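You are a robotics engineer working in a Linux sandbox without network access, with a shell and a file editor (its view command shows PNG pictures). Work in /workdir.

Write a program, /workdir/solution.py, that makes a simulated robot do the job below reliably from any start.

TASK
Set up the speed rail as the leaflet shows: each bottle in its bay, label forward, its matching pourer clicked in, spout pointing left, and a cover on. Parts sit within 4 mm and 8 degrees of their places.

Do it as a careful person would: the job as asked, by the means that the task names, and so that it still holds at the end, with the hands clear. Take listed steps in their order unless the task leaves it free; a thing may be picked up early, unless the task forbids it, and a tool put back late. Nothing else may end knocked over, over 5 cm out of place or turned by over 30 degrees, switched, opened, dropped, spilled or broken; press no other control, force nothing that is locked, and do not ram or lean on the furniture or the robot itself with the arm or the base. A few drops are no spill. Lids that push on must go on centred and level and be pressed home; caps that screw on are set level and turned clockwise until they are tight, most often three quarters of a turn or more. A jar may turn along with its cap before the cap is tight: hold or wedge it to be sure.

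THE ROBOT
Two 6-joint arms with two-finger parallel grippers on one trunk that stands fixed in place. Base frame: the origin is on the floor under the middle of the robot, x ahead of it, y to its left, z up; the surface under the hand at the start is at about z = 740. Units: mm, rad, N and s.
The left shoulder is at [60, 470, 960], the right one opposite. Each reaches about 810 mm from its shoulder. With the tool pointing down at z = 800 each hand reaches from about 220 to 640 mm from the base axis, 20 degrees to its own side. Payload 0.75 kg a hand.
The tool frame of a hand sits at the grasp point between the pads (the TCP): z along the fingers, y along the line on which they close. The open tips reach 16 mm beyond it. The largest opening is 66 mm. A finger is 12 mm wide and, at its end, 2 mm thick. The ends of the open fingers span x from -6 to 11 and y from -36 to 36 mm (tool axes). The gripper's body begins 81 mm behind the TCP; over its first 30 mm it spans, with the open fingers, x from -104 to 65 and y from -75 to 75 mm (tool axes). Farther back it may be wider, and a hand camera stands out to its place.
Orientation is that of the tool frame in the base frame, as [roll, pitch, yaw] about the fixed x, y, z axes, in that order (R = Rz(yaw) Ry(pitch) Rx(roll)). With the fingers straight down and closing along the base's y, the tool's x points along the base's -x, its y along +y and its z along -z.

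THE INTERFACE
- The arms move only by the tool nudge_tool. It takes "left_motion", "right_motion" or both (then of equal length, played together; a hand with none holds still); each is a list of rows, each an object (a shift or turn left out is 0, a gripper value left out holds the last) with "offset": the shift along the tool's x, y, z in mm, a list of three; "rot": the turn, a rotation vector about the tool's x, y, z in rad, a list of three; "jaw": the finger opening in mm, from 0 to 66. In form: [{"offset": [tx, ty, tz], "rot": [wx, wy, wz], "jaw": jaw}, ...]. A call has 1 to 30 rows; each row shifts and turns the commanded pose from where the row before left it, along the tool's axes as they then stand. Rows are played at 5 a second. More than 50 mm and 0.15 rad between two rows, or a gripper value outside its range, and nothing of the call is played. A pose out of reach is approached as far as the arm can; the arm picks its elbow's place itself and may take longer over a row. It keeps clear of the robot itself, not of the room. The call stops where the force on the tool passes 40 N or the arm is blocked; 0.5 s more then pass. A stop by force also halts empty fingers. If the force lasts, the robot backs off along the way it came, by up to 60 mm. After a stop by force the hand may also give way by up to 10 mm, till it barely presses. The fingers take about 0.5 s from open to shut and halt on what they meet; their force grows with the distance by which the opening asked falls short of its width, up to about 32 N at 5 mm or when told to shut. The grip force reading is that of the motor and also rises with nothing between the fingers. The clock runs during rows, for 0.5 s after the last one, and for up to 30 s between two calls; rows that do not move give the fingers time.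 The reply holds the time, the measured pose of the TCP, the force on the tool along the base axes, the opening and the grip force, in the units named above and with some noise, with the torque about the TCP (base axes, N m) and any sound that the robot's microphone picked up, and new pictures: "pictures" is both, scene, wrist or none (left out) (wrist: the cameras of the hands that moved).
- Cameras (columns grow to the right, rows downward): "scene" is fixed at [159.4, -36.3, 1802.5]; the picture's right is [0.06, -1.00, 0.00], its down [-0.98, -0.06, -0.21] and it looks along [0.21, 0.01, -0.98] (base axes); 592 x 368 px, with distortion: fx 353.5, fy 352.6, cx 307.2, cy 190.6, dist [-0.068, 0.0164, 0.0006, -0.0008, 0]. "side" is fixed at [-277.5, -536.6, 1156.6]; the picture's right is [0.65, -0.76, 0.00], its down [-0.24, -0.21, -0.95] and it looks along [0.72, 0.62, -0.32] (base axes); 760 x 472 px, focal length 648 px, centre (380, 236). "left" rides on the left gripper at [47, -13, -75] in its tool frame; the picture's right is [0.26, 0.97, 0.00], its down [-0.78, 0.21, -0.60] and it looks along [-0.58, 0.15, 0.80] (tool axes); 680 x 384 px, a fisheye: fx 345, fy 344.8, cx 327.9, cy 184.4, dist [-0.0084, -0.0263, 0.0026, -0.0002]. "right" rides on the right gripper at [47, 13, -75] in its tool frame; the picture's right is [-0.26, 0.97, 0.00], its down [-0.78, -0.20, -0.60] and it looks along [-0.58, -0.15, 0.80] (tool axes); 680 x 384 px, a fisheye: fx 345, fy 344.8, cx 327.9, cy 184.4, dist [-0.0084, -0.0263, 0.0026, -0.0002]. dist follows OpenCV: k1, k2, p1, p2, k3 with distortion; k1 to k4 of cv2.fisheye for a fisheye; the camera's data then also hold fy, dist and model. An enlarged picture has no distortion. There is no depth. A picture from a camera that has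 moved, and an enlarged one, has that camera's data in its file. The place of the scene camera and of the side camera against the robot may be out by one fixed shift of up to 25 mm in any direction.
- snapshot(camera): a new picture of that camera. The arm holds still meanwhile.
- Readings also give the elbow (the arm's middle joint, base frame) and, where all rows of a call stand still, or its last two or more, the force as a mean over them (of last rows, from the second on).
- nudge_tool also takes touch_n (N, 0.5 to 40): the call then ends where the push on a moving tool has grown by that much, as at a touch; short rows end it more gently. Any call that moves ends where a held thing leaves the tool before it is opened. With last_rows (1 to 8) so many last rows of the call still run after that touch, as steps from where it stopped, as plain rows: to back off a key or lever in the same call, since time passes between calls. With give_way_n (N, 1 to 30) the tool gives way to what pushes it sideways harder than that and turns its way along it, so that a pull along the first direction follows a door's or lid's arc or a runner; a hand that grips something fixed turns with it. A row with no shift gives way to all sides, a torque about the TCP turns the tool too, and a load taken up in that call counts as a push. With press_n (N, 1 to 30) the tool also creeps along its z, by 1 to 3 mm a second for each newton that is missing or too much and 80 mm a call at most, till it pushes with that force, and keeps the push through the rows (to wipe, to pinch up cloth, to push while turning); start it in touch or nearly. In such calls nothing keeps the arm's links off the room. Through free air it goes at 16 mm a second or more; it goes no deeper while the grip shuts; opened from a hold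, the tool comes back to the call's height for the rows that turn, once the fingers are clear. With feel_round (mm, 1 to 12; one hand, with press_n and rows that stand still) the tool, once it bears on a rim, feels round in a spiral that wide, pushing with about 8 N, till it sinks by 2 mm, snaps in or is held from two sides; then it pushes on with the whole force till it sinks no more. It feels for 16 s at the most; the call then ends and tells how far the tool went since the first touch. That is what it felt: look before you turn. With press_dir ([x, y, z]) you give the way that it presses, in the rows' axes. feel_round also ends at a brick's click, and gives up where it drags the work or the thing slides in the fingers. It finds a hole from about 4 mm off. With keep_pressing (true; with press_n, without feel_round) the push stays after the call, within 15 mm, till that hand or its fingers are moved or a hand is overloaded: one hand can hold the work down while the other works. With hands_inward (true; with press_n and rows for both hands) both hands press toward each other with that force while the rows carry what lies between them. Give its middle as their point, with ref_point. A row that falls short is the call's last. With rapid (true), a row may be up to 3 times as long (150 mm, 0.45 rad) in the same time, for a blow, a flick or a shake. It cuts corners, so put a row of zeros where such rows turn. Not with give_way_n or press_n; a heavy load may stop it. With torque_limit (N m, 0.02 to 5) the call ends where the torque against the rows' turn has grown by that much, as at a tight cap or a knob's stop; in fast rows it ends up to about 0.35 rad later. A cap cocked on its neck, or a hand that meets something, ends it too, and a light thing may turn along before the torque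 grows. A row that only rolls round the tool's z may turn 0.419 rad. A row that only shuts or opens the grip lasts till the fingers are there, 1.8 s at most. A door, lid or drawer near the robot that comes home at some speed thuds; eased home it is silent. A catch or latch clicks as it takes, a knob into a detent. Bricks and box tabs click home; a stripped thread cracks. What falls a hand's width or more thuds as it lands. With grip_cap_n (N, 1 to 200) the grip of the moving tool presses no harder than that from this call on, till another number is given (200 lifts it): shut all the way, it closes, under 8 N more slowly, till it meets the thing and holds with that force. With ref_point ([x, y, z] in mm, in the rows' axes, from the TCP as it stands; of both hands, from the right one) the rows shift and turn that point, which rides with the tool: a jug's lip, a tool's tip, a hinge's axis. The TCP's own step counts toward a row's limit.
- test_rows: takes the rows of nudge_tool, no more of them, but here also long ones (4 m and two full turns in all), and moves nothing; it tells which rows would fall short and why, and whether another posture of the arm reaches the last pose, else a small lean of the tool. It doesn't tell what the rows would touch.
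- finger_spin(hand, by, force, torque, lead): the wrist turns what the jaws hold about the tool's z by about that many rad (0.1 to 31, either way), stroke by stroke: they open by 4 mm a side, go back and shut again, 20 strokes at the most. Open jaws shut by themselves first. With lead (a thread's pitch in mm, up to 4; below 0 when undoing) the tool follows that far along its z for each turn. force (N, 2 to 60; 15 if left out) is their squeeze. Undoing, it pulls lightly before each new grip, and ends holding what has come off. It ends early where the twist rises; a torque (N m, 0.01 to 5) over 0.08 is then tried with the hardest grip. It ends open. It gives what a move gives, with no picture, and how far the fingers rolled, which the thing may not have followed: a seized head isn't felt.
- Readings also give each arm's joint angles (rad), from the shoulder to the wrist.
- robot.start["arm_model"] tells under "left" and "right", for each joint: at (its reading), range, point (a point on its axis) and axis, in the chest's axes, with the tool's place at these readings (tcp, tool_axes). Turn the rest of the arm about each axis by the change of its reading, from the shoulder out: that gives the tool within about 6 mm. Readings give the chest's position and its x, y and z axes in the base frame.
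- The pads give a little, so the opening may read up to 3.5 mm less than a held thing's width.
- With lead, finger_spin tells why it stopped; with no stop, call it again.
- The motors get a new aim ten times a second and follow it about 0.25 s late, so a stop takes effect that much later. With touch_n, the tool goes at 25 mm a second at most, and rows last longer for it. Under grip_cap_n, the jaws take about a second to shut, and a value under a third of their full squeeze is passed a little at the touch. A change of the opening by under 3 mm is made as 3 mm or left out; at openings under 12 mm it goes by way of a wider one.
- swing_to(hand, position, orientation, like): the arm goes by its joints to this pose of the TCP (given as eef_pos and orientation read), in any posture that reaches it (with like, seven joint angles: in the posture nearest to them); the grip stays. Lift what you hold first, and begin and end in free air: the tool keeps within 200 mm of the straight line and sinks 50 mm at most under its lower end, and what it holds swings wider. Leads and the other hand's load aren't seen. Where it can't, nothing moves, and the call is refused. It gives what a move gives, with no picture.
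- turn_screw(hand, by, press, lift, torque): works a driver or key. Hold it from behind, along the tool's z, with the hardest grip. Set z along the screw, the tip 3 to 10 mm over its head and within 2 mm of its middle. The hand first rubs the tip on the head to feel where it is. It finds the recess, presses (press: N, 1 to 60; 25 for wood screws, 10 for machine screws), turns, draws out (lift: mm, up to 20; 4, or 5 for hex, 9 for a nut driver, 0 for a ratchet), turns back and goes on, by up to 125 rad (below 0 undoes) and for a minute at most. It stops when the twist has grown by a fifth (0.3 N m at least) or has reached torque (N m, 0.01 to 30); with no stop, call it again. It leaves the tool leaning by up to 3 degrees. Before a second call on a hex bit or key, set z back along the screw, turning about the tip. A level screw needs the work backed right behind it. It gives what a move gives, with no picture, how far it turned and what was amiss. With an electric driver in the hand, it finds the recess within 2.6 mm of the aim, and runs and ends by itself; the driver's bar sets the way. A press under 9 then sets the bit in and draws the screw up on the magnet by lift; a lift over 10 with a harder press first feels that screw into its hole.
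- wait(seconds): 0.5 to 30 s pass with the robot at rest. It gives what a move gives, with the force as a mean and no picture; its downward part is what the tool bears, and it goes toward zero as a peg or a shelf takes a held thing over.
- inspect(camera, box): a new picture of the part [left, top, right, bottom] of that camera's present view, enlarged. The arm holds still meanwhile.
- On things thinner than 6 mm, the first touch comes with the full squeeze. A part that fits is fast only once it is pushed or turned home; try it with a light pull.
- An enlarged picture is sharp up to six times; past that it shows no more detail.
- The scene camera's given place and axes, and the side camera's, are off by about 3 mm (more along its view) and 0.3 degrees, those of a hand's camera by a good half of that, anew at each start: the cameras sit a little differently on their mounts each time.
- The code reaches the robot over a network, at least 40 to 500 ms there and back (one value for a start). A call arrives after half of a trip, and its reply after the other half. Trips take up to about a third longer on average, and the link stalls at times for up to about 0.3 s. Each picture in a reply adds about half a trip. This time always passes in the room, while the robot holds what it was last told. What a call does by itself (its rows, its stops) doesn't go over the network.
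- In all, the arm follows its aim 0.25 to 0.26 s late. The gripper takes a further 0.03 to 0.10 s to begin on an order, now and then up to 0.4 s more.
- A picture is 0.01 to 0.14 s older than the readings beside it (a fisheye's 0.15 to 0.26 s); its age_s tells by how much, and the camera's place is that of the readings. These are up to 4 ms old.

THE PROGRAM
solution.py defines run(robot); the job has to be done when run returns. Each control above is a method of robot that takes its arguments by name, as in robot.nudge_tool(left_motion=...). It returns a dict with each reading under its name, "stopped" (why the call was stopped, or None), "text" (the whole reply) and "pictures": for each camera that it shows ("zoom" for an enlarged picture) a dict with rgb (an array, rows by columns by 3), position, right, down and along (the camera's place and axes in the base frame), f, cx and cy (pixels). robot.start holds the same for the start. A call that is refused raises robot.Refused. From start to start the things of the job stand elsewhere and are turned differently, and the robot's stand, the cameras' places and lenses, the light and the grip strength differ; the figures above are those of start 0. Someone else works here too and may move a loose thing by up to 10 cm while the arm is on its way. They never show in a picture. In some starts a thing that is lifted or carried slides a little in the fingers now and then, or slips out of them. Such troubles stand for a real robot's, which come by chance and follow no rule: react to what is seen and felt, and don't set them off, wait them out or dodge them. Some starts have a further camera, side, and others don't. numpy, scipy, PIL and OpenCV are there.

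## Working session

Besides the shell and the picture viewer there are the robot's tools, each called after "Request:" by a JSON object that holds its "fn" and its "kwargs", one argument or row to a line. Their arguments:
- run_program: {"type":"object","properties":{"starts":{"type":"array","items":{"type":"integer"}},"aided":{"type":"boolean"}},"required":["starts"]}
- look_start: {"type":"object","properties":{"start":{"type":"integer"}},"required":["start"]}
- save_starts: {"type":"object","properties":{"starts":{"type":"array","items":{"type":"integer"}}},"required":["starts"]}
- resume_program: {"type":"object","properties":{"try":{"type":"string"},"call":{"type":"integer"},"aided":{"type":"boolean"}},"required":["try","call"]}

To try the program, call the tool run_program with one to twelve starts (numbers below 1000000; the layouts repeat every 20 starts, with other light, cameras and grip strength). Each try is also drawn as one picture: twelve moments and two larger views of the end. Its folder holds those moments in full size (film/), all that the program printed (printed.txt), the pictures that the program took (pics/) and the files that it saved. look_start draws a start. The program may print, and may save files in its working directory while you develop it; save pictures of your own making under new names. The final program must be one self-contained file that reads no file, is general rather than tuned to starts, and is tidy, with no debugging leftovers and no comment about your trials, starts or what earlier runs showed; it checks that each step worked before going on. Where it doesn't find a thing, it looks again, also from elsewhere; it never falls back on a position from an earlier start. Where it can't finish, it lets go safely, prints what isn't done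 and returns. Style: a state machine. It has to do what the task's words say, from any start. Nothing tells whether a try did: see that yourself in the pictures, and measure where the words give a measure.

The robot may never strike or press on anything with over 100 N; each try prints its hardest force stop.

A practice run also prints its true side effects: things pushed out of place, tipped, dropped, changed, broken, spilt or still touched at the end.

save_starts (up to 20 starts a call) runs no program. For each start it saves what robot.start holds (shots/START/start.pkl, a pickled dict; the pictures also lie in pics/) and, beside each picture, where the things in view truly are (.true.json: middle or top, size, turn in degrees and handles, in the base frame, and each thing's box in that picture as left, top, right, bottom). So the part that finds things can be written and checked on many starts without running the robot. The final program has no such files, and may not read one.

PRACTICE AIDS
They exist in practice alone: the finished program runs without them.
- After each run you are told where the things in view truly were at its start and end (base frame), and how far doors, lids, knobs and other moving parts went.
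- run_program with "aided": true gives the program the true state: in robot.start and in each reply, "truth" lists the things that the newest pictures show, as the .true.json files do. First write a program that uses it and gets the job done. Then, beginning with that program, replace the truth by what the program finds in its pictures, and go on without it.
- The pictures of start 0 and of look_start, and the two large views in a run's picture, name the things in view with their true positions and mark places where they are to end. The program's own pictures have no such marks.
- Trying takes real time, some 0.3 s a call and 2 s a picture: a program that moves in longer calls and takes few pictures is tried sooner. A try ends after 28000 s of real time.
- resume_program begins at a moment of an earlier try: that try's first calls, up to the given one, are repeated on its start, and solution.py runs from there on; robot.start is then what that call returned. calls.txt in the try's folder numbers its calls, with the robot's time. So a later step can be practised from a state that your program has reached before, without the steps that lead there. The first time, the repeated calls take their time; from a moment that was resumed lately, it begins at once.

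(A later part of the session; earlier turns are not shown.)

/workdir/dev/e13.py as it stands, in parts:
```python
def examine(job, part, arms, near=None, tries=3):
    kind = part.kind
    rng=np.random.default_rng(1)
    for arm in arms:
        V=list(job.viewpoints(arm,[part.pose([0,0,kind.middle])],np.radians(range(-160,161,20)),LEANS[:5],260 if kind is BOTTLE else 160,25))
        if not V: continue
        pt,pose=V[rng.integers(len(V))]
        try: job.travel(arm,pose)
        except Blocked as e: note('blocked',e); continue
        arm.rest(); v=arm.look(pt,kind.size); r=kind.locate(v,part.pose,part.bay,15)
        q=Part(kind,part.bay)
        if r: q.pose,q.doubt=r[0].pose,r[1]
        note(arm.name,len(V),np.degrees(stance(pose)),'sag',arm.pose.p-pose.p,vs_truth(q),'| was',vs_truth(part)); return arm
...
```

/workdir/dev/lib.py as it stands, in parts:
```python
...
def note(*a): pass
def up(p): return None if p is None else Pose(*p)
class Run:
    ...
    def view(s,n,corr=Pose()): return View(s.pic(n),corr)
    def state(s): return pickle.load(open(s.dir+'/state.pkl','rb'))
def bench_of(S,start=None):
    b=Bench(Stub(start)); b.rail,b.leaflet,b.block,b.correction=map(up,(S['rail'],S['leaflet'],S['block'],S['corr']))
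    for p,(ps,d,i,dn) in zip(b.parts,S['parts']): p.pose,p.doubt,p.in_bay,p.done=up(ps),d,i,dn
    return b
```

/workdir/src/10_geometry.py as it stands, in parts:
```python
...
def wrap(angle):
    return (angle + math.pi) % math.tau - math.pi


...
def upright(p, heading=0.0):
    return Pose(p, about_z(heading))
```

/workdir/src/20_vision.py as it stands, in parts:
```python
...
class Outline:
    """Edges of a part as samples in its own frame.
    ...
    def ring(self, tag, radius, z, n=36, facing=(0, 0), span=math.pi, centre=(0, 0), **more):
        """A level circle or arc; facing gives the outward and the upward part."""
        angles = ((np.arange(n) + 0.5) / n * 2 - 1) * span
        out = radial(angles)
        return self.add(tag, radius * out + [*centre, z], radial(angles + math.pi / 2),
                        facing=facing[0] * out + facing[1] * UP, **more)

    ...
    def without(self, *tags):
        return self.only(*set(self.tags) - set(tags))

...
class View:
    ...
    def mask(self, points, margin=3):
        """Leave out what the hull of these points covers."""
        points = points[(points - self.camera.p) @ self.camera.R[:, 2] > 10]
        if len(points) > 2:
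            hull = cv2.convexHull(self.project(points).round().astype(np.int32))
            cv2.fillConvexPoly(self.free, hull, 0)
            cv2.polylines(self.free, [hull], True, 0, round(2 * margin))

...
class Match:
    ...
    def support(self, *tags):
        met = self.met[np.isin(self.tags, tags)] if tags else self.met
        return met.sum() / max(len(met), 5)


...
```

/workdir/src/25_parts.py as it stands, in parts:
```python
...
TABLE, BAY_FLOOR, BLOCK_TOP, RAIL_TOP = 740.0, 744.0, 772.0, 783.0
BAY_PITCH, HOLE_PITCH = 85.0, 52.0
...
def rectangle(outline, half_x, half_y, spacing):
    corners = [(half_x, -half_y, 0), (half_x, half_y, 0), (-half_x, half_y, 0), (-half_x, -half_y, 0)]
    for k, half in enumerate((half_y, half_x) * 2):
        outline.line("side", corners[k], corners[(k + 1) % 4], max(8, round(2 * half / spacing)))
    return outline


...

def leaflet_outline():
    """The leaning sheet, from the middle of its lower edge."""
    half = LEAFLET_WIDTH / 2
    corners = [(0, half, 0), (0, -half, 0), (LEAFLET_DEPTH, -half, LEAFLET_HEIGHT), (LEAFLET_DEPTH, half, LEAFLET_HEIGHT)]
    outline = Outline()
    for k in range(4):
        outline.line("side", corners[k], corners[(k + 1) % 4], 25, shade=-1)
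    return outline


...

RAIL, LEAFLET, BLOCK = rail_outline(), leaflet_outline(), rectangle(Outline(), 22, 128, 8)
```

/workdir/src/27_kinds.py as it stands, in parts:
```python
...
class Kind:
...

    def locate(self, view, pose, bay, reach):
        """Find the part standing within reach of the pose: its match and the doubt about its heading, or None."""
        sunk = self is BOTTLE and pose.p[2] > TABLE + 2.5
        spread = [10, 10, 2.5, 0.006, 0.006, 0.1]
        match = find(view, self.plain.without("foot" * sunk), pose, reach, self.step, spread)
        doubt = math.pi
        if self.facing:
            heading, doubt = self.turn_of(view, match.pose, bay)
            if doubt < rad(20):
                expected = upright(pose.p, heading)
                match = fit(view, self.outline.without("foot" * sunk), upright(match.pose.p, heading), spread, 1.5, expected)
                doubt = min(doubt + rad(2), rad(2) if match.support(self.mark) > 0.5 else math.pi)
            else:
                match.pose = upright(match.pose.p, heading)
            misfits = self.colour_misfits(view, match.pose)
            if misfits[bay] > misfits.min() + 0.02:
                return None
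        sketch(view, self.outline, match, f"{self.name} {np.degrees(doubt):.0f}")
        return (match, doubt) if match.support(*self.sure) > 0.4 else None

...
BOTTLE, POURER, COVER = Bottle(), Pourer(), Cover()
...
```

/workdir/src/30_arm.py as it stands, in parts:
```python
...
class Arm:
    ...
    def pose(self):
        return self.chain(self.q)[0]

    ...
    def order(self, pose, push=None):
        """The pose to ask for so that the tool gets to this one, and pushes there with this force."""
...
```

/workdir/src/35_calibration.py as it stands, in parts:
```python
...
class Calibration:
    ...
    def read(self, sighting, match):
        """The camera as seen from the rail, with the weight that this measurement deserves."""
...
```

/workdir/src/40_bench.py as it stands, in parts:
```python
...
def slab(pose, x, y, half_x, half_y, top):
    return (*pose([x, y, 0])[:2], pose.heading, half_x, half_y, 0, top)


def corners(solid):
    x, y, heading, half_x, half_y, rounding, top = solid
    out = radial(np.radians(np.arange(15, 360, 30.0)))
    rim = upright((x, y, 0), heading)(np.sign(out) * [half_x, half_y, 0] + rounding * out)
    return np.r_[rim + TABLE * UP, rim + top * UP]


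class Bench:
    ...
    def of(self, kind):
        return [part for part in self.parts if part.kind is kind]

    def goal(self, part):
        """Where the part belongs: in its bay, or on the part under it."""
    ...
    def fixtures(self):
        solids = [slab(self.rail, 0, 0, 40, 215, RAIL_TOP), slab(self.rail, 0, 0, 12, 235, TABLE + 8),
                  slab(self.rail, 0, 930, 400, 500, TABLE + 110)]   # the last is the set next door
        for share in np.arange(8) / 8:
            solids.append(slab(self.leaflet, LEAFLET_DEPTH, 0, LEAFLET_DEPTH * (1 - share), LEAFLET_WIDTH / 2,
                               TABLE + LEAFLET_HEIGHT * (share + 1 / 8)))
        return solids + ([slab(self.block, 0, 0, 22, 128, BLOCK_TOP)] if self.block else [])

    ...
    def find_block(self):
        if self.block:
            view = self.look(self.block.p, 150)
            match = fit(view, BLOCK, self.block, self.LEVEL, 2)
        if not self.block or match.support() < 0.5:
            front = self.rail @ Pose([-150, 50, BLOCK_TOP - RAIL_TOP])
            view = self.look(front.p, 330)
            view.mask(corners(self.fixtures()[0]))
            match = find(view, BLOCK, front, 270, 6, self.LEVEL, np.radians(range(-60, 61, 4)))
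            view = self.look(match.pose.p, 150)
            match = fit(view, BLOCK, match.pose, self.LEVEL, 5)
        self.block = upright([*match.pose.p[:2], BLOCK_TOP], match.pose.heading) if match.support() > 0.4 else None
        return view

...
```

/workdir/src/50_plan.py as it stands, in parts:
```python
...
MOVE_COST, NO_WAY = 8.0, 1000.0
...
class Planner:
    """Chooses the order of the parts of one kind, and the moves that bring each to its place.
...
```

View /workdir/dev/a.png

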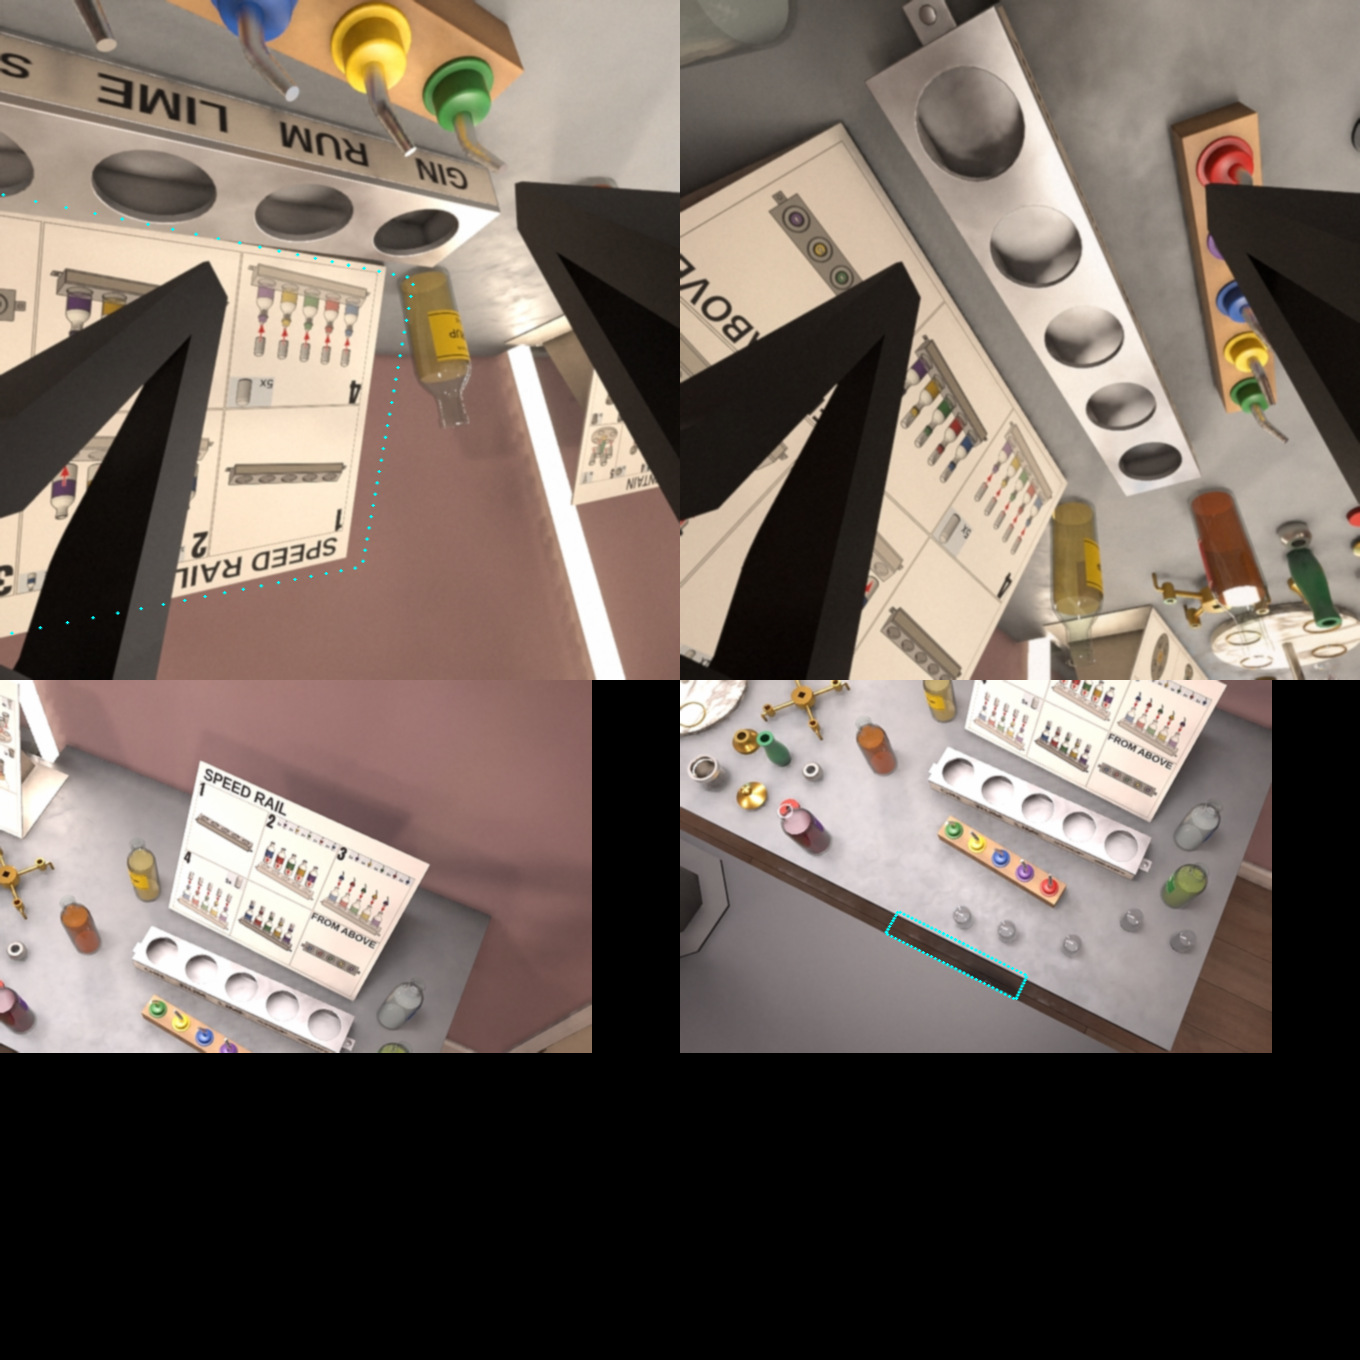

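```bash
cd /workdir; python - <<'E'
p='/workdir/src/25_parts.py'; s=open(p).read()
s=s.replace('''def leaflet_outline():''','''def block_outline():
    """The top of the pourers' block; each seat shows either a flange or its hole."""
    outline = rectangle(Outline(), 22, 128, 7)
    for hole, radius in itertools.product(range(-2, 3), (9.7, 17.0)):
        outline.ring("seat", radius, 0, 12, centre=(0, HOLE_PITCH * hole))
    return outline


def leaflet_outline():''').replace("rectangle(Outline(), 22, 128, 8)\n","block_outline()\n")
open(p,'w').write(s)
p='/workdir/src/40_bench.py'; s=open(p).read()
s=s.replace('''        if not self.block or match.support() < 0.5:''','''        if not self.block or match.support("side") < 0.5:''')
s=s.replace('''            view.mask(corners(self.fixtures()[0]))
''','''            view.mask(corners(self.fixtures()[0]))
            view.mask(corners(slab(self.rail, -390, 0, 100, 500, TABLE)))
''')
s=s.replace('''np.radians(range(-60, 61, 4)))''','''np.radians(range(-60, 61, 4)), 5)''')
s=s.replace('''        self.block = upright([*match.pose.p[:2], BLOCK_TOP], match.pose.heading) if match.support() > 0.4 else None
''','''        found = match.support("side") > 0.4 and match.support("seat") > 0.2
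        self.block = upright([*match.pose.p[:2], BLOCK_TOP], match.pose.heading) if found else None
        note("block", match.support("side"), match.support("seat"))
''')
open(p,'w').write(s)
p='/workdir/src/27_kinds.py'; s=open(p).read()
s=s.replace('''        sunk = self is BOTTLE and pose.p[2] > TABLE + 2.5
''','''        unseen = ("foot",) if in_bay else ()
''').replace('without("foot" * sunk)','without(*unseen)').replace("def locate(self, view, pose, bay, reach):","def locate(self, view, pose, bay, in_bay, reach):")
open(p,'w').write(s)
E
sed -i 's/kind.locate(v,part.pose,part.bay,15)/kind.locate(v,part.pose,part.bay,False,15)/' dev/e13.py
cat > dev/t.py <<'E'
exec(open('/workdir/dev/lib.py').read())
import time
R=Run('016_start5'); b=bench_of(R.state()[0]); b.block=None
b.look=lambda *a: R.view(79,b.correction); note=print
t=time.time(); b.find_block(); print(b.block.p,time.time()-t)
S,T=R.state()
class A(Arm):
    def __init__(s,name,k,S):
        s.name=name; s.side=1 if name=='left' else -1; s.shoulder=np.array([60.,470*s.side,960]); s.errors=S['errors'][k]; s.mount=up(S['mounts'][k]); s.lens=S['lens'][k]
arms=[A('left',0,S),A('right',1,S)]
for run in ('016_start0','015_start4'):
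    S,T=Run(run).state(); b=bench_of(S); arms=[A('left',0,S),A('right',1,S)]
    for kind in (BOTTLE,POURER,COVER):
        for it in range(14):
            todo=[p for p in b.of(kind) if not p.done]
            if not todo: break
            t=time.time(); P=Planner(b,arms,todo,[]); t1=time.time(); tot,c,m=P.order(frozenset(range(len(todo))))
            g=b.goal(m.part); turn_=wrap(m.target.heading-m.part.pose.heading)
            print(f'{t1-t:.1f}+{time.time()-t1:.1f}s total {tot:.0f} {c:.0f}',m.part,m.arm.name,'lean',round(np.degrees(m.lean)),'head',round(np.degrees(wrap(m.heading))),'->',round(np.degrees(wrap(m.heading+turn_))),m.part.pose.p.round(),m.target.p.round(),m.to_bay)
            if c>=NO_WAY: 
                for p in todo: p.pose=b.goal(p); p.done=p.in_bay=True
                break
            m.part.pose=m.target; m.part.in_bay=m.to_bay; m.part.done=m.to_bay and (not kind.facing or abs(wrap(g.heading-m.target.heading))<.02)
E
python dev/t.py
```

```text
block 0.8983354834448554 0.558434776815108
[399.5   10.67 772.  ] 3.833397626876831
1.8+0.1s total 55 9 lime bottle right lean 34 head 0 -> 22 [ 361. -253.  740.] [463.  43. 744.] True
1.5+0.0s total 46 17 gin bottle right lean 24 head 20 -> 20 [ 611. -231.  740.] [298.   2. 740.] False
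1.6+0.0s total 38 8 gin bottle left lean 12 head -20 -> -88 [298.   2. 740.] [461. 213. 744.] True
1.3+0.0s total 29 8 rum bottle left lean 12 head 20 -> -92 [412. 365. 741.] [462. 128. 744.] True
0.9+0.0s total 21 12 berry bottle left lean 44 head 100 -> -60 [285. 405. 740.] [ 464. -127.  744.] True
0.7+0.0s total 9 9 syrup bottle left lean 34 head -70 -> -72 [514. 364. 740.] [463. -42. 744.] True
2.3+0.1s total 110 19 rum pourer left lean 12 head -90 -> -40 [223.  23. 773.] [462. 128. 904.] True
1.8+0.0s total 92 35 syrup pourer right lean 24 head 90 -> 90 [221. 179. 772.] [463. -42. 904.] True
1.5+0.0s total 57 19 berry pourer right lean 12 head 130 -> 150 [222.  75. 773.] [ 464. -127.  904.] True
1.1+0.0s total 38 17 gin pourer left lean 0 head -10 -> -40 [222. 127. 773.] [461. 213. 904.] True
0.8+0.0s total 21 21 lime pourer left lean 12 head 0 -> -75 [220. 231. 773.] [463.  43. 904.] True
1.5+0.1s total 59 10 lime cover left lean 24 head 0 -> -10 [320.  93. 740.] [463.  43. 907.] True
1.3+0.1s total 49 10 gin cover left lean 24 head -20 -> -20 [367.  10. 740.] [461. 213. 907.] True
1.2+0.0s total 39 10 syrup cover right lean 24 head 120 -> 80 [ 254. -119.  740.] [463. -42. 907.] True
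1.0+0.0s total 29 10 berry cover right lean 24 head 140 -> 120 [233. -61. 740.] [ 464. -127.  907.] True
0.8+0.0s total 19 19 rum cover right lean 12 head 160 -> 160 [ 275. -251.  740.] [288. -48. 740.] False
0.8+0.0s total 10 10 rum cover left lean 24 head -90 -> -90 [288. -48. 740.] [462. 128. 907.] True
1.4+0.1s total 70 13 lime bottle right lean 54 head -70 -> 52 [ 446. -247.  739.] [563.  85. 744.] True
1.1+0.0s total 57 13 berry bottle left lean 54 head 60 -> -50 [368. 420. 740.] [563. -85. 744.] True
0.9+0.0s total 44 19 syrup bottle left lean 24 head 0 -> 0 [626. 436. 739.] [448. 125. 740.] False
0.9+0.0s total 36 11 syrup bottle left lean 44 head -110 -> -13 [448. 125. 740.] [563.  -0. 744.] True
0.8+0.0s total 25 17 gin bottle right lean 24 head 10 -> 10 [ 612. -231.  742.] [338. -55. 740.] False
0.8+0.0s total 17 8 gin bottle left lean 24 head -60 -> 8 [338. -55. 740.] [564. 255. 744.] True
0.6+0.0s total 9 9 rum bottle left lean 24 head 110 -> -77 [465. 431. 740.] [564. 170. 744.] True
1.8+0.1s total 114 19 rum pourer left lean 12 head -90 -> -42 [363.  89. 773.] [564. 170. 904.] True
1.4+0.0s total 95 24 berry pourer right lean 34 head 60 -> 77 [358. 141. 773.] [563. -85. 904.] True
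1.1+0.0s total 71 31 syrup pourer left lean 54 head 10 -> 5 [349. 245. 772.] [563.  -0. 904.] True
0.9+0.0s total 40 18 gin pourer left lean 0 head -140 -> -175 [353. 193. 773.] [564. 255. 904.] True
0.5+0.0s total 22 22 lime pourer left lean 24 head 50 -> -31 [344. 297. 773.] [563.  85. 904.] True
0.9+0.1s total 53 10 gin cover left lean 12 head -40 -> -40 [311.   1. 740.] [564. 255. 907.] True
0.8+0.0s total 43 11 lime cover left lean 34 head -40 -> -30 [399. -57. 740.] [563.  85. 907.] True
0.7+0.0s total 32 10 rum cover left lean 24 head -20 -> -20 [439.  42. 740.] [564. 170. 907.] True
0.6+0.0s total 22 12 syrup cover right lean 44 head 0 -> 30 [ 402. -121.  740.] [563.  -0. 907.] True
0.6+0.0s total 11 11 berry cover right lean 34 head 80 -> 60 [ 491. -176.  740.] [563. -85. 907.] True
```

```bash
cd /workdir; ls; ls src dev; wc -l src/*.py; cat src/00*.py 2>/dev/null; cat src/10_geometry.py src/20_vision.py
```

```text
dev
pics
runs
shots
solution.py
src
start0
dev:
a.png
arm0.py
b.png
base.py
cal_004_start0.pkl
cal_004_start4.pkl
e1.py
e10.py
e11.py
e12.py
e13.py
e2.py
e3.py
e4.py
e5.py
e6.py
e7.py
e8.py
e9.py
fit1.py
fit2.py
fit3.py
fit4.py
fit5.py
fit6.py
leaf.py
leafT.png
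lib.py
mk.sh
plot.py
pnp.py
rec.py
sc.py
shifts012.pkl
sk.py
t.py
t2.py
v.py

src:
10_geometry.py
20_vision.py
25_parts.py
27_kinds.py
30_arm.py
35_calibration.py
40_bench.py
50_plan.py
60_job.py
   96 src/10_geometry.py
  259 src/20_vision.py
   84 src/25_parts.py
  132 src/27_kinds.py
  231 src/30_arm.py
   83 src/35_calibration.py
  160 src/40_bench.py
  203 src/50_plan.py
   85 src/60_job.py
 1333 total
import functools
import itertools
import math

import cv2
import numpy as np
from scipy.optimize import linear_sum_assignment
from scipy.sparse.csgraph import dijkstra
from scipy.spatial.transform import Rotation

rad = math.radians
UP = np.array([0.0, 0.0, 1.0])


# ------------------------------------------------------------------ geometry

def turn(vector):
    """Rotation matrix of a rotation vector."""
    return cv2.Rodrigues(np.asarray(vector, float))[0]


def turn_vector(matrix):
    return Rotation.from_matrix(matrix).as_rotvec()


def about_y(angle):
    c, s = math.cos(angle), math.sin(angle)
    return np.array([[c, 0, s], [0, 1, 0], [-s, 0, c]])


def about_z(angle):
    c, s = math.cos(angle), math.sin(angle)
    return np.array([[c, -s, 0], [s, c, 0], [0, 0, 1]])


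def wrap(angle):
    return (angle + math.pi) % math.tau - math.pi


def norm(vectors):
    return np.linalg.norm(vectors, axis=-1)


def unit(vectors):
    return vectors / np.maximum(norm(vectors), 1e-9)[..., None]


def radial(angles):
    """Level unit vectors at these headings."""
    return np.stack([np.cos(angles), np.sin(angles), np.zeros_like(angles)], -1)


def mean_angle(angles, weights):
    """The weighted mean of these angles and their spread round it."""
    mean = math.atan2(weights @ np.sin(angles), weights @ np.cos(angles))
    return mean, math.sqrt(weights @ wrap(angles - mean) ** 2 / weights.sum())


class Pose:
    """A place p and axes R (as columns)."""

    def __init__(self, p=(0, 0, 0), R=np.eye(3)):
        self.p = np.array(p, float)
        self.R = R

    def __call__(self, points):
        return np.asarray(points, float) @ self.R.T + self.p

    def __matmul__(self, other):
        return Pose(self(other.p), self.R @ other.R)

    def inverse(self):
        return Pose(-self.R.T @ self.p, self.R.T)

    def shifted(self, by):
        return Pose(self.p + by, self.R)

    def varied(self, twist):
        """Shifted by twist[:3] and turned about its own place by twist[3:], in the outer axes."""
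        return Pose(self.p + twist[:3], turn(twist[3:]) @ self.R)

    def since(self, other):
        """The twist that leads from the other pose to this one."""
        return np.r_[self.p - other.p, turn_vector(self.R @ other.R.T)]

    @property
    def heading(self):
        return math.atan2(self.R[1, 0] - self.R[0, 1], self.R[0, 0] + self.R[1, 1])

    @property
    def tilt(self):
        return math.acos(min(1.0, self.R[2, 2]))


def upright(p, heading=0.0):
    return Pose(p, about_z(heading))


# -------------------------------------------------------------------- vision

class Outline:
    """Edges of a part as samples in its own frame.

    A sample has a point and a tangent; `bulge` moves it sideways as the camera sees it (the
    outline of something round); it shows only where `facing` points at the camera; `shade`
    is +1 where it gets brighter across the edge, -1 where darker and 0 where that is open.
    `cores` are upright cylinders (radius, bottom, top) that hide the samples behind them.
    """

    def __init__(self, cores=()):
        self.cores = cores
        self.points, self.tangents, self.facing = (np.zeros((0, 3)) for _ in range(3))
        self.bulge, self.shade = np.zeros(0), np.zeros(0)
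        self.tags = np.zeros(0, str)

    def add(self, tag, points, tangents, bulge=0.0, facing=(0, 0, 0), shade=0):
        n = len(points)
        self.points = np.r_[self.points, points]
        self.tangents = np.r_[self.tangents, np.broadcast_to(unit(tangents), (n, 3))]
        self.facing = np.r_[self.facing, np.broadcast_to(facing, (n, 3))]
        self.bulge = np.r_[self.bulge, np.broadcast_to(bulge, n)]
        self.shade = np.r_[self.shade, np.full(n, shade)]
        self.tags = np.r_[self.tags, np.full(n, tag)]
        return self

    def ring(self, tag, radius, z, n=36, facing=(0, 0), span=math.pi, centre=(0, 0), **more):
        """A level circle or arc; facing gives the outward and the upward part."""
        angles = ((np.arange(n) + 0.5) / n * 2 - 1) * span
        out = radial(angles)
        return self.add(tag, radius * out + [*centre, z], radial(angles + math.pi / 2),
                        facing=facing[0] * out + facing[1] * UP, **more)

    def line(self, tag, a, b, n=8, **more):
        a, b = np.array(a, float), np.array(b, float)
        return self.add(tag, a + np.outer((np.arange(n) + 0.5) / n, b - a), b - a, **more)

    def tube(self, tag, a, b, radius_a, radius_b, n=8, shade=0):
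        """Both flanks of a round rod."""
        radii = radius_a + (np.arange(n) + 0.5) / n * (radius_b - radius_a)
        self.line(tag, a, b, n, bulge=radii, shade=shade)
        return self.line(tag, b, a, n, bulge=radii[::-1], shade=shade)

    def only(self, *tags):
        part = Outline(self.cores)
        keep = np.isin(self.tags, tags)
        for name in ("points", "tangents", "facing", "bulge", "shade", "tags"):
            setattr(part, name, getattr(self, name)[keep])
        return part

    def without(self, *tags):
        return self.only(*set(self.tags) - set(tags))

    def hidden(self, points, eye):
        hidden = np.zeros(len(points), bool)
        way = eye - points
        nearest = -(points * way)[:, :2].sum(1) / np.maximum((way * way)[:, :2].sum(1), 1e-9)
        for radius, *ends in self.cores:
            first, last = np.sort((np.array(ends)[:, None] - points[:, 2]) / (way[:, 2] + 1e-9), 0)
            share = np.clip(nearest, np.maximum(first, 0), last)
            hidden |= (last > 0) & (norm((points + share[:, None] * way)[:, :2]) < radius)
        return hidden


def shares(colours):
    return (colours + 1) / (colours + 1).sum(-1, keepdims=True)


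def off_tint(tints, tint, least, most):
    """How far the tints lie from a range of strengths of one tint."""
    strength = np.clip(tints @ tint / (tint @ tint + 1e-9), least, most)
    return norm(tints - strength[..., None] * tint)


class View:
    """An enlarged (so distortion-free) picture with the pose of its camera."""

    BINS = 8

    def __init__(self, picture, correction=Pose()):
        self.image = cv2.GaussianBlur(picture["rgb"].astype(np.float32), (0, 0), 0.9)
        self.size = np.array(self.image.shape[1::-1])
        self.focal = picture["f"]
        self.centre = np.array([picture["cx"], picture["cy"]]) - 0.5
        axes = np.array([picture["right"], picture["down"], picture["along"]], float).T
        self.given = Pose(picture["position"], Rotation.from_matrix(axes).as_matrix())
        self.camera = correction @ self.given
        self.free = np.ones(self.image.shape[:2], np.uint8)
        self.edge_maps = {}

    def project(self, points):
        local = (points - self.camera.p) @ self.camera.R
        return self.focal * local[..., :2] / np.maximum(local[..., 2:], 1.0) + self.centre

    def scale(self, point):
        """Pixels to the millimetre at a point."""
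        return self.focal / max((point - self.camera.p) @ self.camera.R[:, 2], 30.0)

    def mask(self, points, margin=3):
        """Leave out what the hull of these points covers."""
        points = points[(points - self.camera.p) @ self.camera.R[:, 2] > 10]
        if len(points) > 2:
            hull = cv2.convexHull(self.project(points).round().astype(np.int32))
            cv2.fillConvexPoly(self.free, hull, 0)
            cv2.polylines(self.free, [hull], True, 0, round(2 * margin))

    def shows(self, pixels):
        inside = ((pixels > 2) & (pixels < self.size - 3)).all(-1)
        at = np.clip(pixels, 0, self.size - 1).astype(int)
        return inside & (self.free[at[..., 1], at[..., 0]] > 0)

    def sample(self, pixels):
        grid = pixels.reshape(len(pixels), -1, 2).astype(np.float32)
        colours = cv2.remap(self.image, grid, None, cv2.INTER_LINEAR, borderMode=cv2.BORDER_REPLICATE)
        return colours.reshape(pixels.shape[:-1] + (3,))

    def tints(self, points):
        """The colour at each point as shares of red, green and blue, less those of the picture's grey."""
        everywhere = shares(self.image[::8, ::8].reshape(-1, 3))
        greyest = everywhere[norm(everywhere - 1 / 3).argsort()[:len(everywhere) // 2]]
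        return shares(self.sample(self.project(points))) - np.median(greyest, 0)

    def edge_points(self, outline, pose):
        """Where the samples lie in the room, their normals in the picture, and which face us."""
        points, tangents = pose(outline.points), outline.tangents @ pose.R.T
        across = np.cross(points - self.camera.p, tangents)
        sine = np.clip(outline.bulge / np.maximum(norm(across), 1.0), -0.8, 0.8)
        points = points + unit(across) * (outline.bulge / np.sqrt(1 - sine ** 2))[:, None]
        sight = unit(points - self.camera.p)
        normals = unit(np.cross(sight, tangents) @ self.camera.R[:, :2])
        facing = ((outline.facing @ pose.R.T) * sight).sum(1) <= 0.0
        facing &= ~outline.hidden(*map(pose.inverse(), (points, self.camera.p)))
        return points, normals, facing & (np.abs((sight * tangents).sum(1)) < 0.99)

    def trace(self, outline, pose):
        points, normals, facing = self.edge_points(outline, pose)
        pixels = self.project(points)
        return pixels, normals, facing & self.shows(pixels)

    def edges(self, pixels, normals, reach, shade):
        """The edges met across each sample: their distances in pixels and strengths (0 to 1)."""
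        steps = np.arange(-math.ceil(reach) - 2, math.ceil(reach) + 3.0)
        lines = pixels[:, None] + steps[:, None] * normals[:, None]
        along = 1.5 * normals[:, None, ::-1] * [1, -1]
        before, middle, after = (self.sample(lines + k * along) for k in (-1, 0, 1))
        profile = (before + middle + after) / 3
        slope = (profile[:, 2:] - profile[:, :-2]) / 2
        size = norm(slope)
        low, peak, high = size[:, :-2], size[:, 1:-1], size[:, 2:]
        askew = norm(after - before)[:, 2:-2] / 3
        found = (peak > low) & (peak >= high) & (peak > 1.5 * askew) & self.shows(lines[:, 2:-2])
        found &= slope[:, 1:-1].sum(-1) * shade[:, None] >= 0
        where = steps[2:-2] + np.clip((high - low) / np.maximum(4 * peak - 2 * low - 2 * high, 1e-6), -0.5, 0.5)
        return where, found * peak ** 2 / (peak ** 2 + 3.0 ** 2)

    def edge_map(self, slack):
        """For each direction, how far an edge within `slack` pixels stands out from its surroundings."""
        slack = max(1, round(slack))
        if slack not in self.edge_maps:
            gx, gy = (cv2.Sobel(self.image, -1, *order) / 8 for order in ((1, 0), (0, 1)))
            xx, xy, yy = (gx * gx).sum(2), (gx * gy).sum(2), (gy * gy).sum(2)
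            disc = cv2.getStructuringElement(cv2.MORPH_ELLIPSE, (2 * slack + 1,) * 2)
            maps = []
            for angle in np.arange(self.BINS) * math.pi / self.BINS:
                c, s = math.cos(angle), math.sin(angle)
                power = c * c * xx + 2 * c * s * xy + s * s * yy
                layer = cv2.dilate((power / (xx + yy + 1e-3)) ** 4 * power / (power + 3.0 ** 2), disc)
                layer = cv2.GaussianBlur(layer, (0, 0), slack / 2)
                maps.append(layer - cv2.blur(layer, (12 * slack + 1,) * 2))
            self.edge_maps[slack] = np.array(maps)
        return self.edge_maps[slack]


def search(view, outline, pose, shifts, step):
    """How well the outline matches at each of these shifts of the pose, which lie `step` mm apart."""
    maps = view.edge_map(0.6 * step * view.scale(pose.p + shifts.mean(0)))
    scores = np.zeros(len(shifts))
    blocks = np.unique(np.round(shifts / 50), axis=0, return_inverse=True)[1].ravel()
    for block in range(blocks.max() + 1):
        these = shifts[blocks == block]
        middle = these.mean(0)
        points, normals, facing = view.edge_points(outline, pose.shifted(middle))
        bins = np.round(np.arctan2(normals[facing, 1], normals[facing, 0]) / math.pi * view.BINS).astype(int)
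        pixels = view.project(points[facing] + (these - middle)[:, None])
        at = np.clip(pixels + 0.5, 0, view.size - 1).astype(int)
        shown = view.shows(pixels)
        total = (maps[bins % view.BINS, at[..., 1], at[..., 0]] * shown).sum(1)
        scores[blocks == block] = total / np.maximum(shown.sum(1), 0.7 * facing.sum() + 1)
    return scores


def level_grid(reach, step):
    ticks = np.arange(-round(reach / step), round(reach / step) + 1) * step
    grid = np.array([(x, y, 0.0) for x in ticks for y in ticks])
    return grid[norm(grid) <= reach + 0.5 * step]


class Match:
    """An outline fitted to a picture: its pose, how firmly that is fixed, and which samples met an edge."""

    def __init__(self, pose, firmness, tags, met):
        self.pose, self.firmness, self.tags, self.met = pose, firmness, tags, met

    def support(self, *tags):
        met = self.met[np.isin(self.tags, tags)] if tags else self.met
        return met.sum() / max(len(met), 5)


def fit(view, outline, pose, spread, reach=3.0, expected=None):
    """Fit the outline to the edges within `reach` mm.

    `spread` is the doubt about the expected pose, as six standard deviations or a covariance.
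    """
    expected = expected or pose
    spread = np.asarray(spread, float)
    prior = np.linalg.inv(spread) if spread.ndim == 2 else np.diag(spread ** -2.0)
    probes = np.diag([0.1] * 3 + [0.001] * 3)
    scale = view.scale(pose.p)
    finest = max(0.8, 0.22 * scale)
    widths = np.geomspace(max(reach * scale / 2, finest), finest, 4)
    for width in [*widths, finest]:
        pixels, normals, shown = view.trace(outline, pose)
        if shown.sum() < 6:
            return Match(pose, np.zeros((6, 6)), outline.tags[:0], np.zeros(0))
        slopes = np.array([((view.trace(outline, pose.varied(probe))[0] - pixels) * normals).sum(1) / probe.sum()
                           for probe in probes]).T[shown]
        where, strength = view.edges(pixels[shown], normals[shown], 3 * width, outline.shade[shown])
        twist, off = np.zeros(6), pose.since(expected)
        for _ in range(6):
            weights = strength * np.exp(-0.5 * ((where - (slopes @ twist)[:, None]) / width) ** 2)
            total = weights.sum(1)
            met = total / (total + 0.15)
            aims = (weights * where).sum(1) / np.maximum(total, 1e-9)
            weighted = slopes.T * met / width ** 2
            twist = np.linalg.solve(weighted @ slopes + prior, weighted @ aims - prior @ off)
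        pose = pose.varied(twist)
    return Match(pose, weighted @ slopes, outline.tags[shown], np.minimum(total, 1.0))


def best_places(scores, grid, count, apart):
    """Indices of the highest scores that lie well apart."""
    scores, chosen = scores.copy(), []
    for _ in range(count):
        chosen.append(int(scores.argmax()))
        scores[norm(grid - grid[chosen[-1]]) < apart] = -1
    return chosen


def find(view, outline, pose, reach, step, spread, turns=(0.0,), tries=3):
    """Search the picture within reach of the pose, fit at the likeliest places and keep the best."""
    grid = level_grid(reach, step)
    poses = [pose.varied([0, 0, 0, 0, 0, angle]) for angle in turns]
    scores = np.array([search(view, outline, each, grid, step) for each in poses])
    matches = [fit(view, outline, poses[scores[:, k].argmax()].shifted(grid[k]), spread, 1.5 * step)
               for k in best_places(scores.max(0), grid, tries, 2.5 * step)]
    return max(matches, key=lambda match: match.met.sum())
```

```bash
cd /workdir; cat src/25_parts.py src/27_kinds.py
```

```text
# --------------------------------------------------------------------- parts

TABLE, BAY_FLOOR, BLOCK_TOP, RAIL_TOP = 740.0, 744.0, 772.0, 783.0
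BAY_PITCH, HOLE_PITCH = 85.0, 52.0
DRINKS = ("gin", "rum", "lime", "syrup", "berry")   # the bays from left to right
LABEL_SPAN = rad(77.2)
SPOUT_TIP = np.array([8.6, 0.0, 55.5])
LEAFLET_WIDTH, LEAFLET_DEPTH, LEAFLET_HEIGHT = 420.0, 150.0, 262.0


def rectangle(outline, half_x, half_y, spacing):
    corners = [(half_x, -half_y, 0), (half_x, half_y, 0), (-half_x, half_y, 0), (-half_x, -half_y, 0)]
    for k, half in enumerate((half_y, half_x) * 2):
        outline.line("side", corners[k], corners[(k + 1) % 4], max(8, round(2 * half / spacing)))
    return outline


def rail_outline():
    """The rail's top plate, from its middle."""
    outline = rectangle(Outline(), 40, 215, 14)
    for bay in range(-2, 3):
        outline.ring("hole", 31.0, 0, 28, centre=(0, BAY_PITCH * bay))
    return outline


def block_outline():
    """The top of the pourers' block; each seat shows either a flange or its hole."""
    outline = rectangle(Outline(), 22, 128, 7)
    for hole, radius in itertools.product(range(-2, 3), (9.7, 17.0)):
        outline.ring("seat", radius, 0, 12, centre=(0, HOLE_PITCH * hole))
    return outline


def leaflet_outline():
    """The leaning sheet, from the middle of its lower edge."""
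    half = LEAFLET_WIDTH / 2
    corners = [(0, half, 0), (0, -half, 0), (LEAFLET_DEPTH, -half, LEAFLET_HEIGHT), (LEAFLET_DEPTH, half, LEAFLET_HEIGHT)]
    outline = Outline()
    for k in range(4):
        outline.line("side", corners[k], corners[(k + 1) % 4], 25, shade=-1)
    return outline


def bottle_outline():
    """From the middle of the foot, with the label towards x."""
    outline = Outline()
    outline.ring("foot", 27.7, 2.5, 24, facing=(1, 0)).tube("foot", (0, 0, 5), (0, 0, 45), 27.9, 27.9, 5)
    outline.tube("body", (0, 0, 45), (0, 0, 107), 28.0, 28.0, 10).ring("body", 27.6, 110, 24, facing=(-1, 0))
    outline.ring("liquid", 23.5, 110, 36)
    outline.ring("neck", 14.0, 160, 20).tube("neck", (0, 0, 138), (0, 0, 150), 12.5, 12.5, 3)
    outline.tube("neck", (0, 0, 151), (0, 0, 159), 14.0, 14.0, 2)
    for z in (50.0, 52.4, 53.6, 98.4, 99.6, 102.0):
        outline.ring("label", 28.3, z, 12, facing=(1, 0), span=LABEL_SPAN)
    for out in radial(np.array([-LABEL_SPAN, LABEL_SPAN])):
        outline.line("seam", 28.3 * out + 55 * UP, 28.3 * out + 97 * UP, 12, facing=out)
    return outline


def pourer_outline():
    """From the middle of the flange's underside, with the spout towards x."""
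    outline = Outline([(12.4, 3.2, 15.7), (16.4, 0.0, 2.9)])
    outline.ring("flange", 17.0, 0.3, 36, facing=(1, 0)).ring("flange", 16.8, 2.8, 36, facing=(-1, 0))
    outline.ring("collar", 12.85, 3.2, 24, facing=(1, 0)).ring("collar", 12.55, 15.9, 24, facing=(-1, 0))
    outline.tube("collar", (0, 0, 5), (0, 0, 15), 12.85, 12.85, 5)
    bend = np.array([-2.6, 0.0, 35.5])
    along = unit(SPOUT_TIP - bend)
    outline.tube("spout", (-2.6, 0, 21), bend - 2 * UP, 4.2, 3.7, 6).tube("spout", bend + 2 * along, SPOUT_TIP, 3.6, 2.6, 10)
    axes = about_y(math.acos(along[2]))
    angles = np.arange(12) * math.tau / 12
    return outline.add("tip", SPOUT_TIP + 2.6 * radial(angles) @ axes.T, radial(angles + math.pi / 2) @ axes.T)


def cover_outline():
    """From the middle of the rim, which has a dark band."""
    outline = Outline()
    outline.ring("band", 16.5, 0, 30, facing=(1, 0), shade=1).ring("band", 16.5, 4, 30, facing=(1, 0), shade=-1)
    outline.ring("back", 14.8, 0, 20, facing=(-1, 0), shade=-1).ring("back", 16.4, 4, 20, facing=(-1, 0))
    outline.tube("wall", (0, 0, 6), (0, 0, 54), 16.1, 16.1, 8)
    return outline.ring("top", 15.8, 56, 24, facing=(-1, 0))


RAIL, LEAFLET, BLOCK = rail_outline(), leaflet_outline(), block_outline()


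def spots(*rings, count=24):
    return np.concatenate([radius * radial(np.arange(count) * math.tau / count) + z * UP for radius, z in rings])


class Kind:
    """What the parts of one sort share.

    bulk: (radius, top) of the upright cylinders that hold it; bottom: its lowest point;
    grip: the height where it is held, by this point of the tool (pad), coming in with this
    opening; width and squeeze: of the closed grip; lift: how far it goes straight in and out;
    seat and facing: its height and heading in the finished rail.
    """

    def hold(self, pose, heading, lean):
        """The tool's pose for holding the part."""
        axes = tool_axes(heading, lean)
        return Pose(pose([0, 0, self.grip]) - axes @ self.pad, axes)

    def solids(self, place):
        return [(*place[:2], 0, 0, 0, radius, place[2] + top) for radius, top in self.bulk]

    def hull(self):
        """Points on the part's outside."""
        ends = [self.bottom] + [top for _, top in self.bulk]
        return spots(*[(radius, z) for (radius, top), low in zip(self.bulk, ends)
                       for z in np.linspace(low, top, 2 + int((top - low) / 30))], count=10)

    def locate(self, view, pose, bay, in_bay, reach):
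        """Find the part standing within reach of the pose: its match and the doubt about its heading, or None."""
        unseen = ("foot",) if in_bay else ()
        spread = [10, 10, 2.5, 0.006, 0.006, 0.1]
        match = find(view, self.plain.without(*unseen), pose, reach, self.step, spread)
        doubt = math.pi
        if self.facing:
            heading, doubt = self.turn_of(view, match.pose, bay)
            if doubt < rad(20):
                expected = upright(pose.p, heading)
                match = fit(view, self.outline.without(*unseen), upright(match.pose.p, heading), spread, 1.5, expected)
                doubt = min(doubt + rad(2), rad(2) if match.support(self.mark) > 0.5 else math.pi)
            else:
                match.pose = upright(match.pose.p, heading)
            misfits = self.colour_misfits(view, match.pose)
            if misfits[bay] > misfits.min() + 0.02:
                return None
        sketch(view, self.outline, match, f"{self.name} {np.degrees(doubt):.0f}")
        return (match, doubt) if match.support(*self.sure) > 0.4 else None

    def colour_misfits(self, view, pose):
        """How badly the part's colours fit those of each bay."""
        points = pose(self.colour_spots)
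        tints = view.tints(points)[view.shows(view.project(points))]
        return np.array([np.min([off_tint(tints, tint, 0, 1.5) for tint in known], 0).sum() / max(len(tints), 1)
                         for known in self.tints])


class Bottle(Kind):
    name = "bottle"
    bulk, bottom = ((28, 120), (21, 131), (14, 160)), 0
    grip, pad, opening, width, squeeze, lift = 150, (3, 0, 4), 52, 26, 200, 55
    seat, facing, weight = BAY_FLOOR, math.pi, 3.5
    outline = bottle_outline()
    plain = outline.only("foot", "body", "liquid", "neck")
    sure, mark, step, middle, size = ("body", "liquid"), "seam", 2.5, 95, 105
    least_score, least_support = 0.18, 0.42
    colour_spots = spots((12, 110), (19, 110), (15, 60), (15, 10))
    tints = np.array([[(-0.5, 1, -0.5), (-19, -3, 22)], [(19, -1, -18), (34, -17, -17)], [(4, 6, -10), (-9, 16, -7)],
                      [(7, 2, -9), (17, 7, -24)], [(18, -12, -6), (2, -13, 11)]]) / 100   # liquid and label

    def turn_of(self, view, pose, bay):
        """Where the label faces, and the doubt about that, from the colours round the bottle."""
        angles = np.radians(np.arange(0, 360, 2.0))
        band = pose.p + 28.3 * radial(angles)[:, None] + np.arange(56, 97, 2.0)[:, None] * UP
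        tints = view.tints(band)
        liquid, label = self.tints[bay]
        likeness = off_tint(tints, liquid, 0, 1.1) - off_tint(tints, label, 0.55, 1.5)
        likeness = np.quantile(np.clip(likeness / 0.03, -1, 1), 0.7, axis=1)
        facing = (radial(angles) * unit((view.camera.p - band[:, 0]) * [1, 1, 0])).sum(1)
        weights = np.clip(2 * facing - 0.4, 0, 1) * view.shows(view.project(band)).mean(1)
        odds = (np.abs(wrap(angles[:, None] - angles)) < LABEL_SPAN) @ (weights * likeness)
        return mean_angle(angles, np.exp(odds - odds.max()))


class Pourer(Kind):
    name = "pourer"
    bulk, bottom = ((17, 3.2), (13, 16.2), (7, 38), (11, 58)), -24
    grip, pad, opening, width, squeeze, lift = 11.5, (3, 0, 10), 35, 24, 200, 36
    seat, facing, weight = BAY_FLOOR + 160, math.pi / 2, 0.2
    outline = pourer_outline()
    plain = outline.only("flange", "collar")
    sure, mark, step, middle, size = ("flange",), "tip", 1.2, 22, 50
    colour_spots = spots((9.5, 16), (15, 3))
    tints = np.array([[(-10, -3, 13)], [(24, -12, -12)], [(-5, 10, -5)], [(8, 5, -13)], [(2, -9, 7)]]) / 100

    def turn_of(self, view, pose, bay):
        """Where the spout points, and the doubt about that."""
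        spout = self.outline.only("spout", "tip")
        angles = np.radians(np.arange(0, 360, 5.0))
        width = max(1.0, 0.5 * view.scale(pose.p))
        odds = np.zeros(len(angles))
        for k, angle in enumerate(angles):
            pixels, normals, shown = view.trace(spout, Pose(pose.p, about_z(angle - pose.heading) @ pose.R))
            if shown.any():
                where, strength = view.edges(pixels[shown], normals[shown], 3 * width, spout.shade[shown])
                odds[k] = (strength * np.exp(-0.5 * (where / width) ** 2)).max(1).sum()
        return mean_angle(angles, np.exp(odds - odds.max()))


class Cover(Kind):
    name = "cover"
    bulk, bottom = ((16.5, 62),), 0
    grip, pad, opening, width, squeeze, lift = 36, (3, 0, 4), 48, 31, 14, 65
    seat, facing, weight = BAY_FLOOR + 163.2, None, 0.1
    outline = cover_outline()
    plain = outline.only("band", "wall", "top")
    sure, step, middle, size = ("band",), 1.5, 24, 55
    least_score, least_support = 0.24, 0.28


BOTTLE, POURER, COVER = Bottle(), Pourer(), Cover()


class Part:
    def __init__(self, kind, bay):
        self.kind, self.bay = kind, bay
        self.pose = None          # None while it is not found
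        self.doubt = math.pi      # about its heading
        self.in_bay = self.done = False

    def __str__(self):
        return f"{DRINKS[self.bay]} {self.kind.name}"
```

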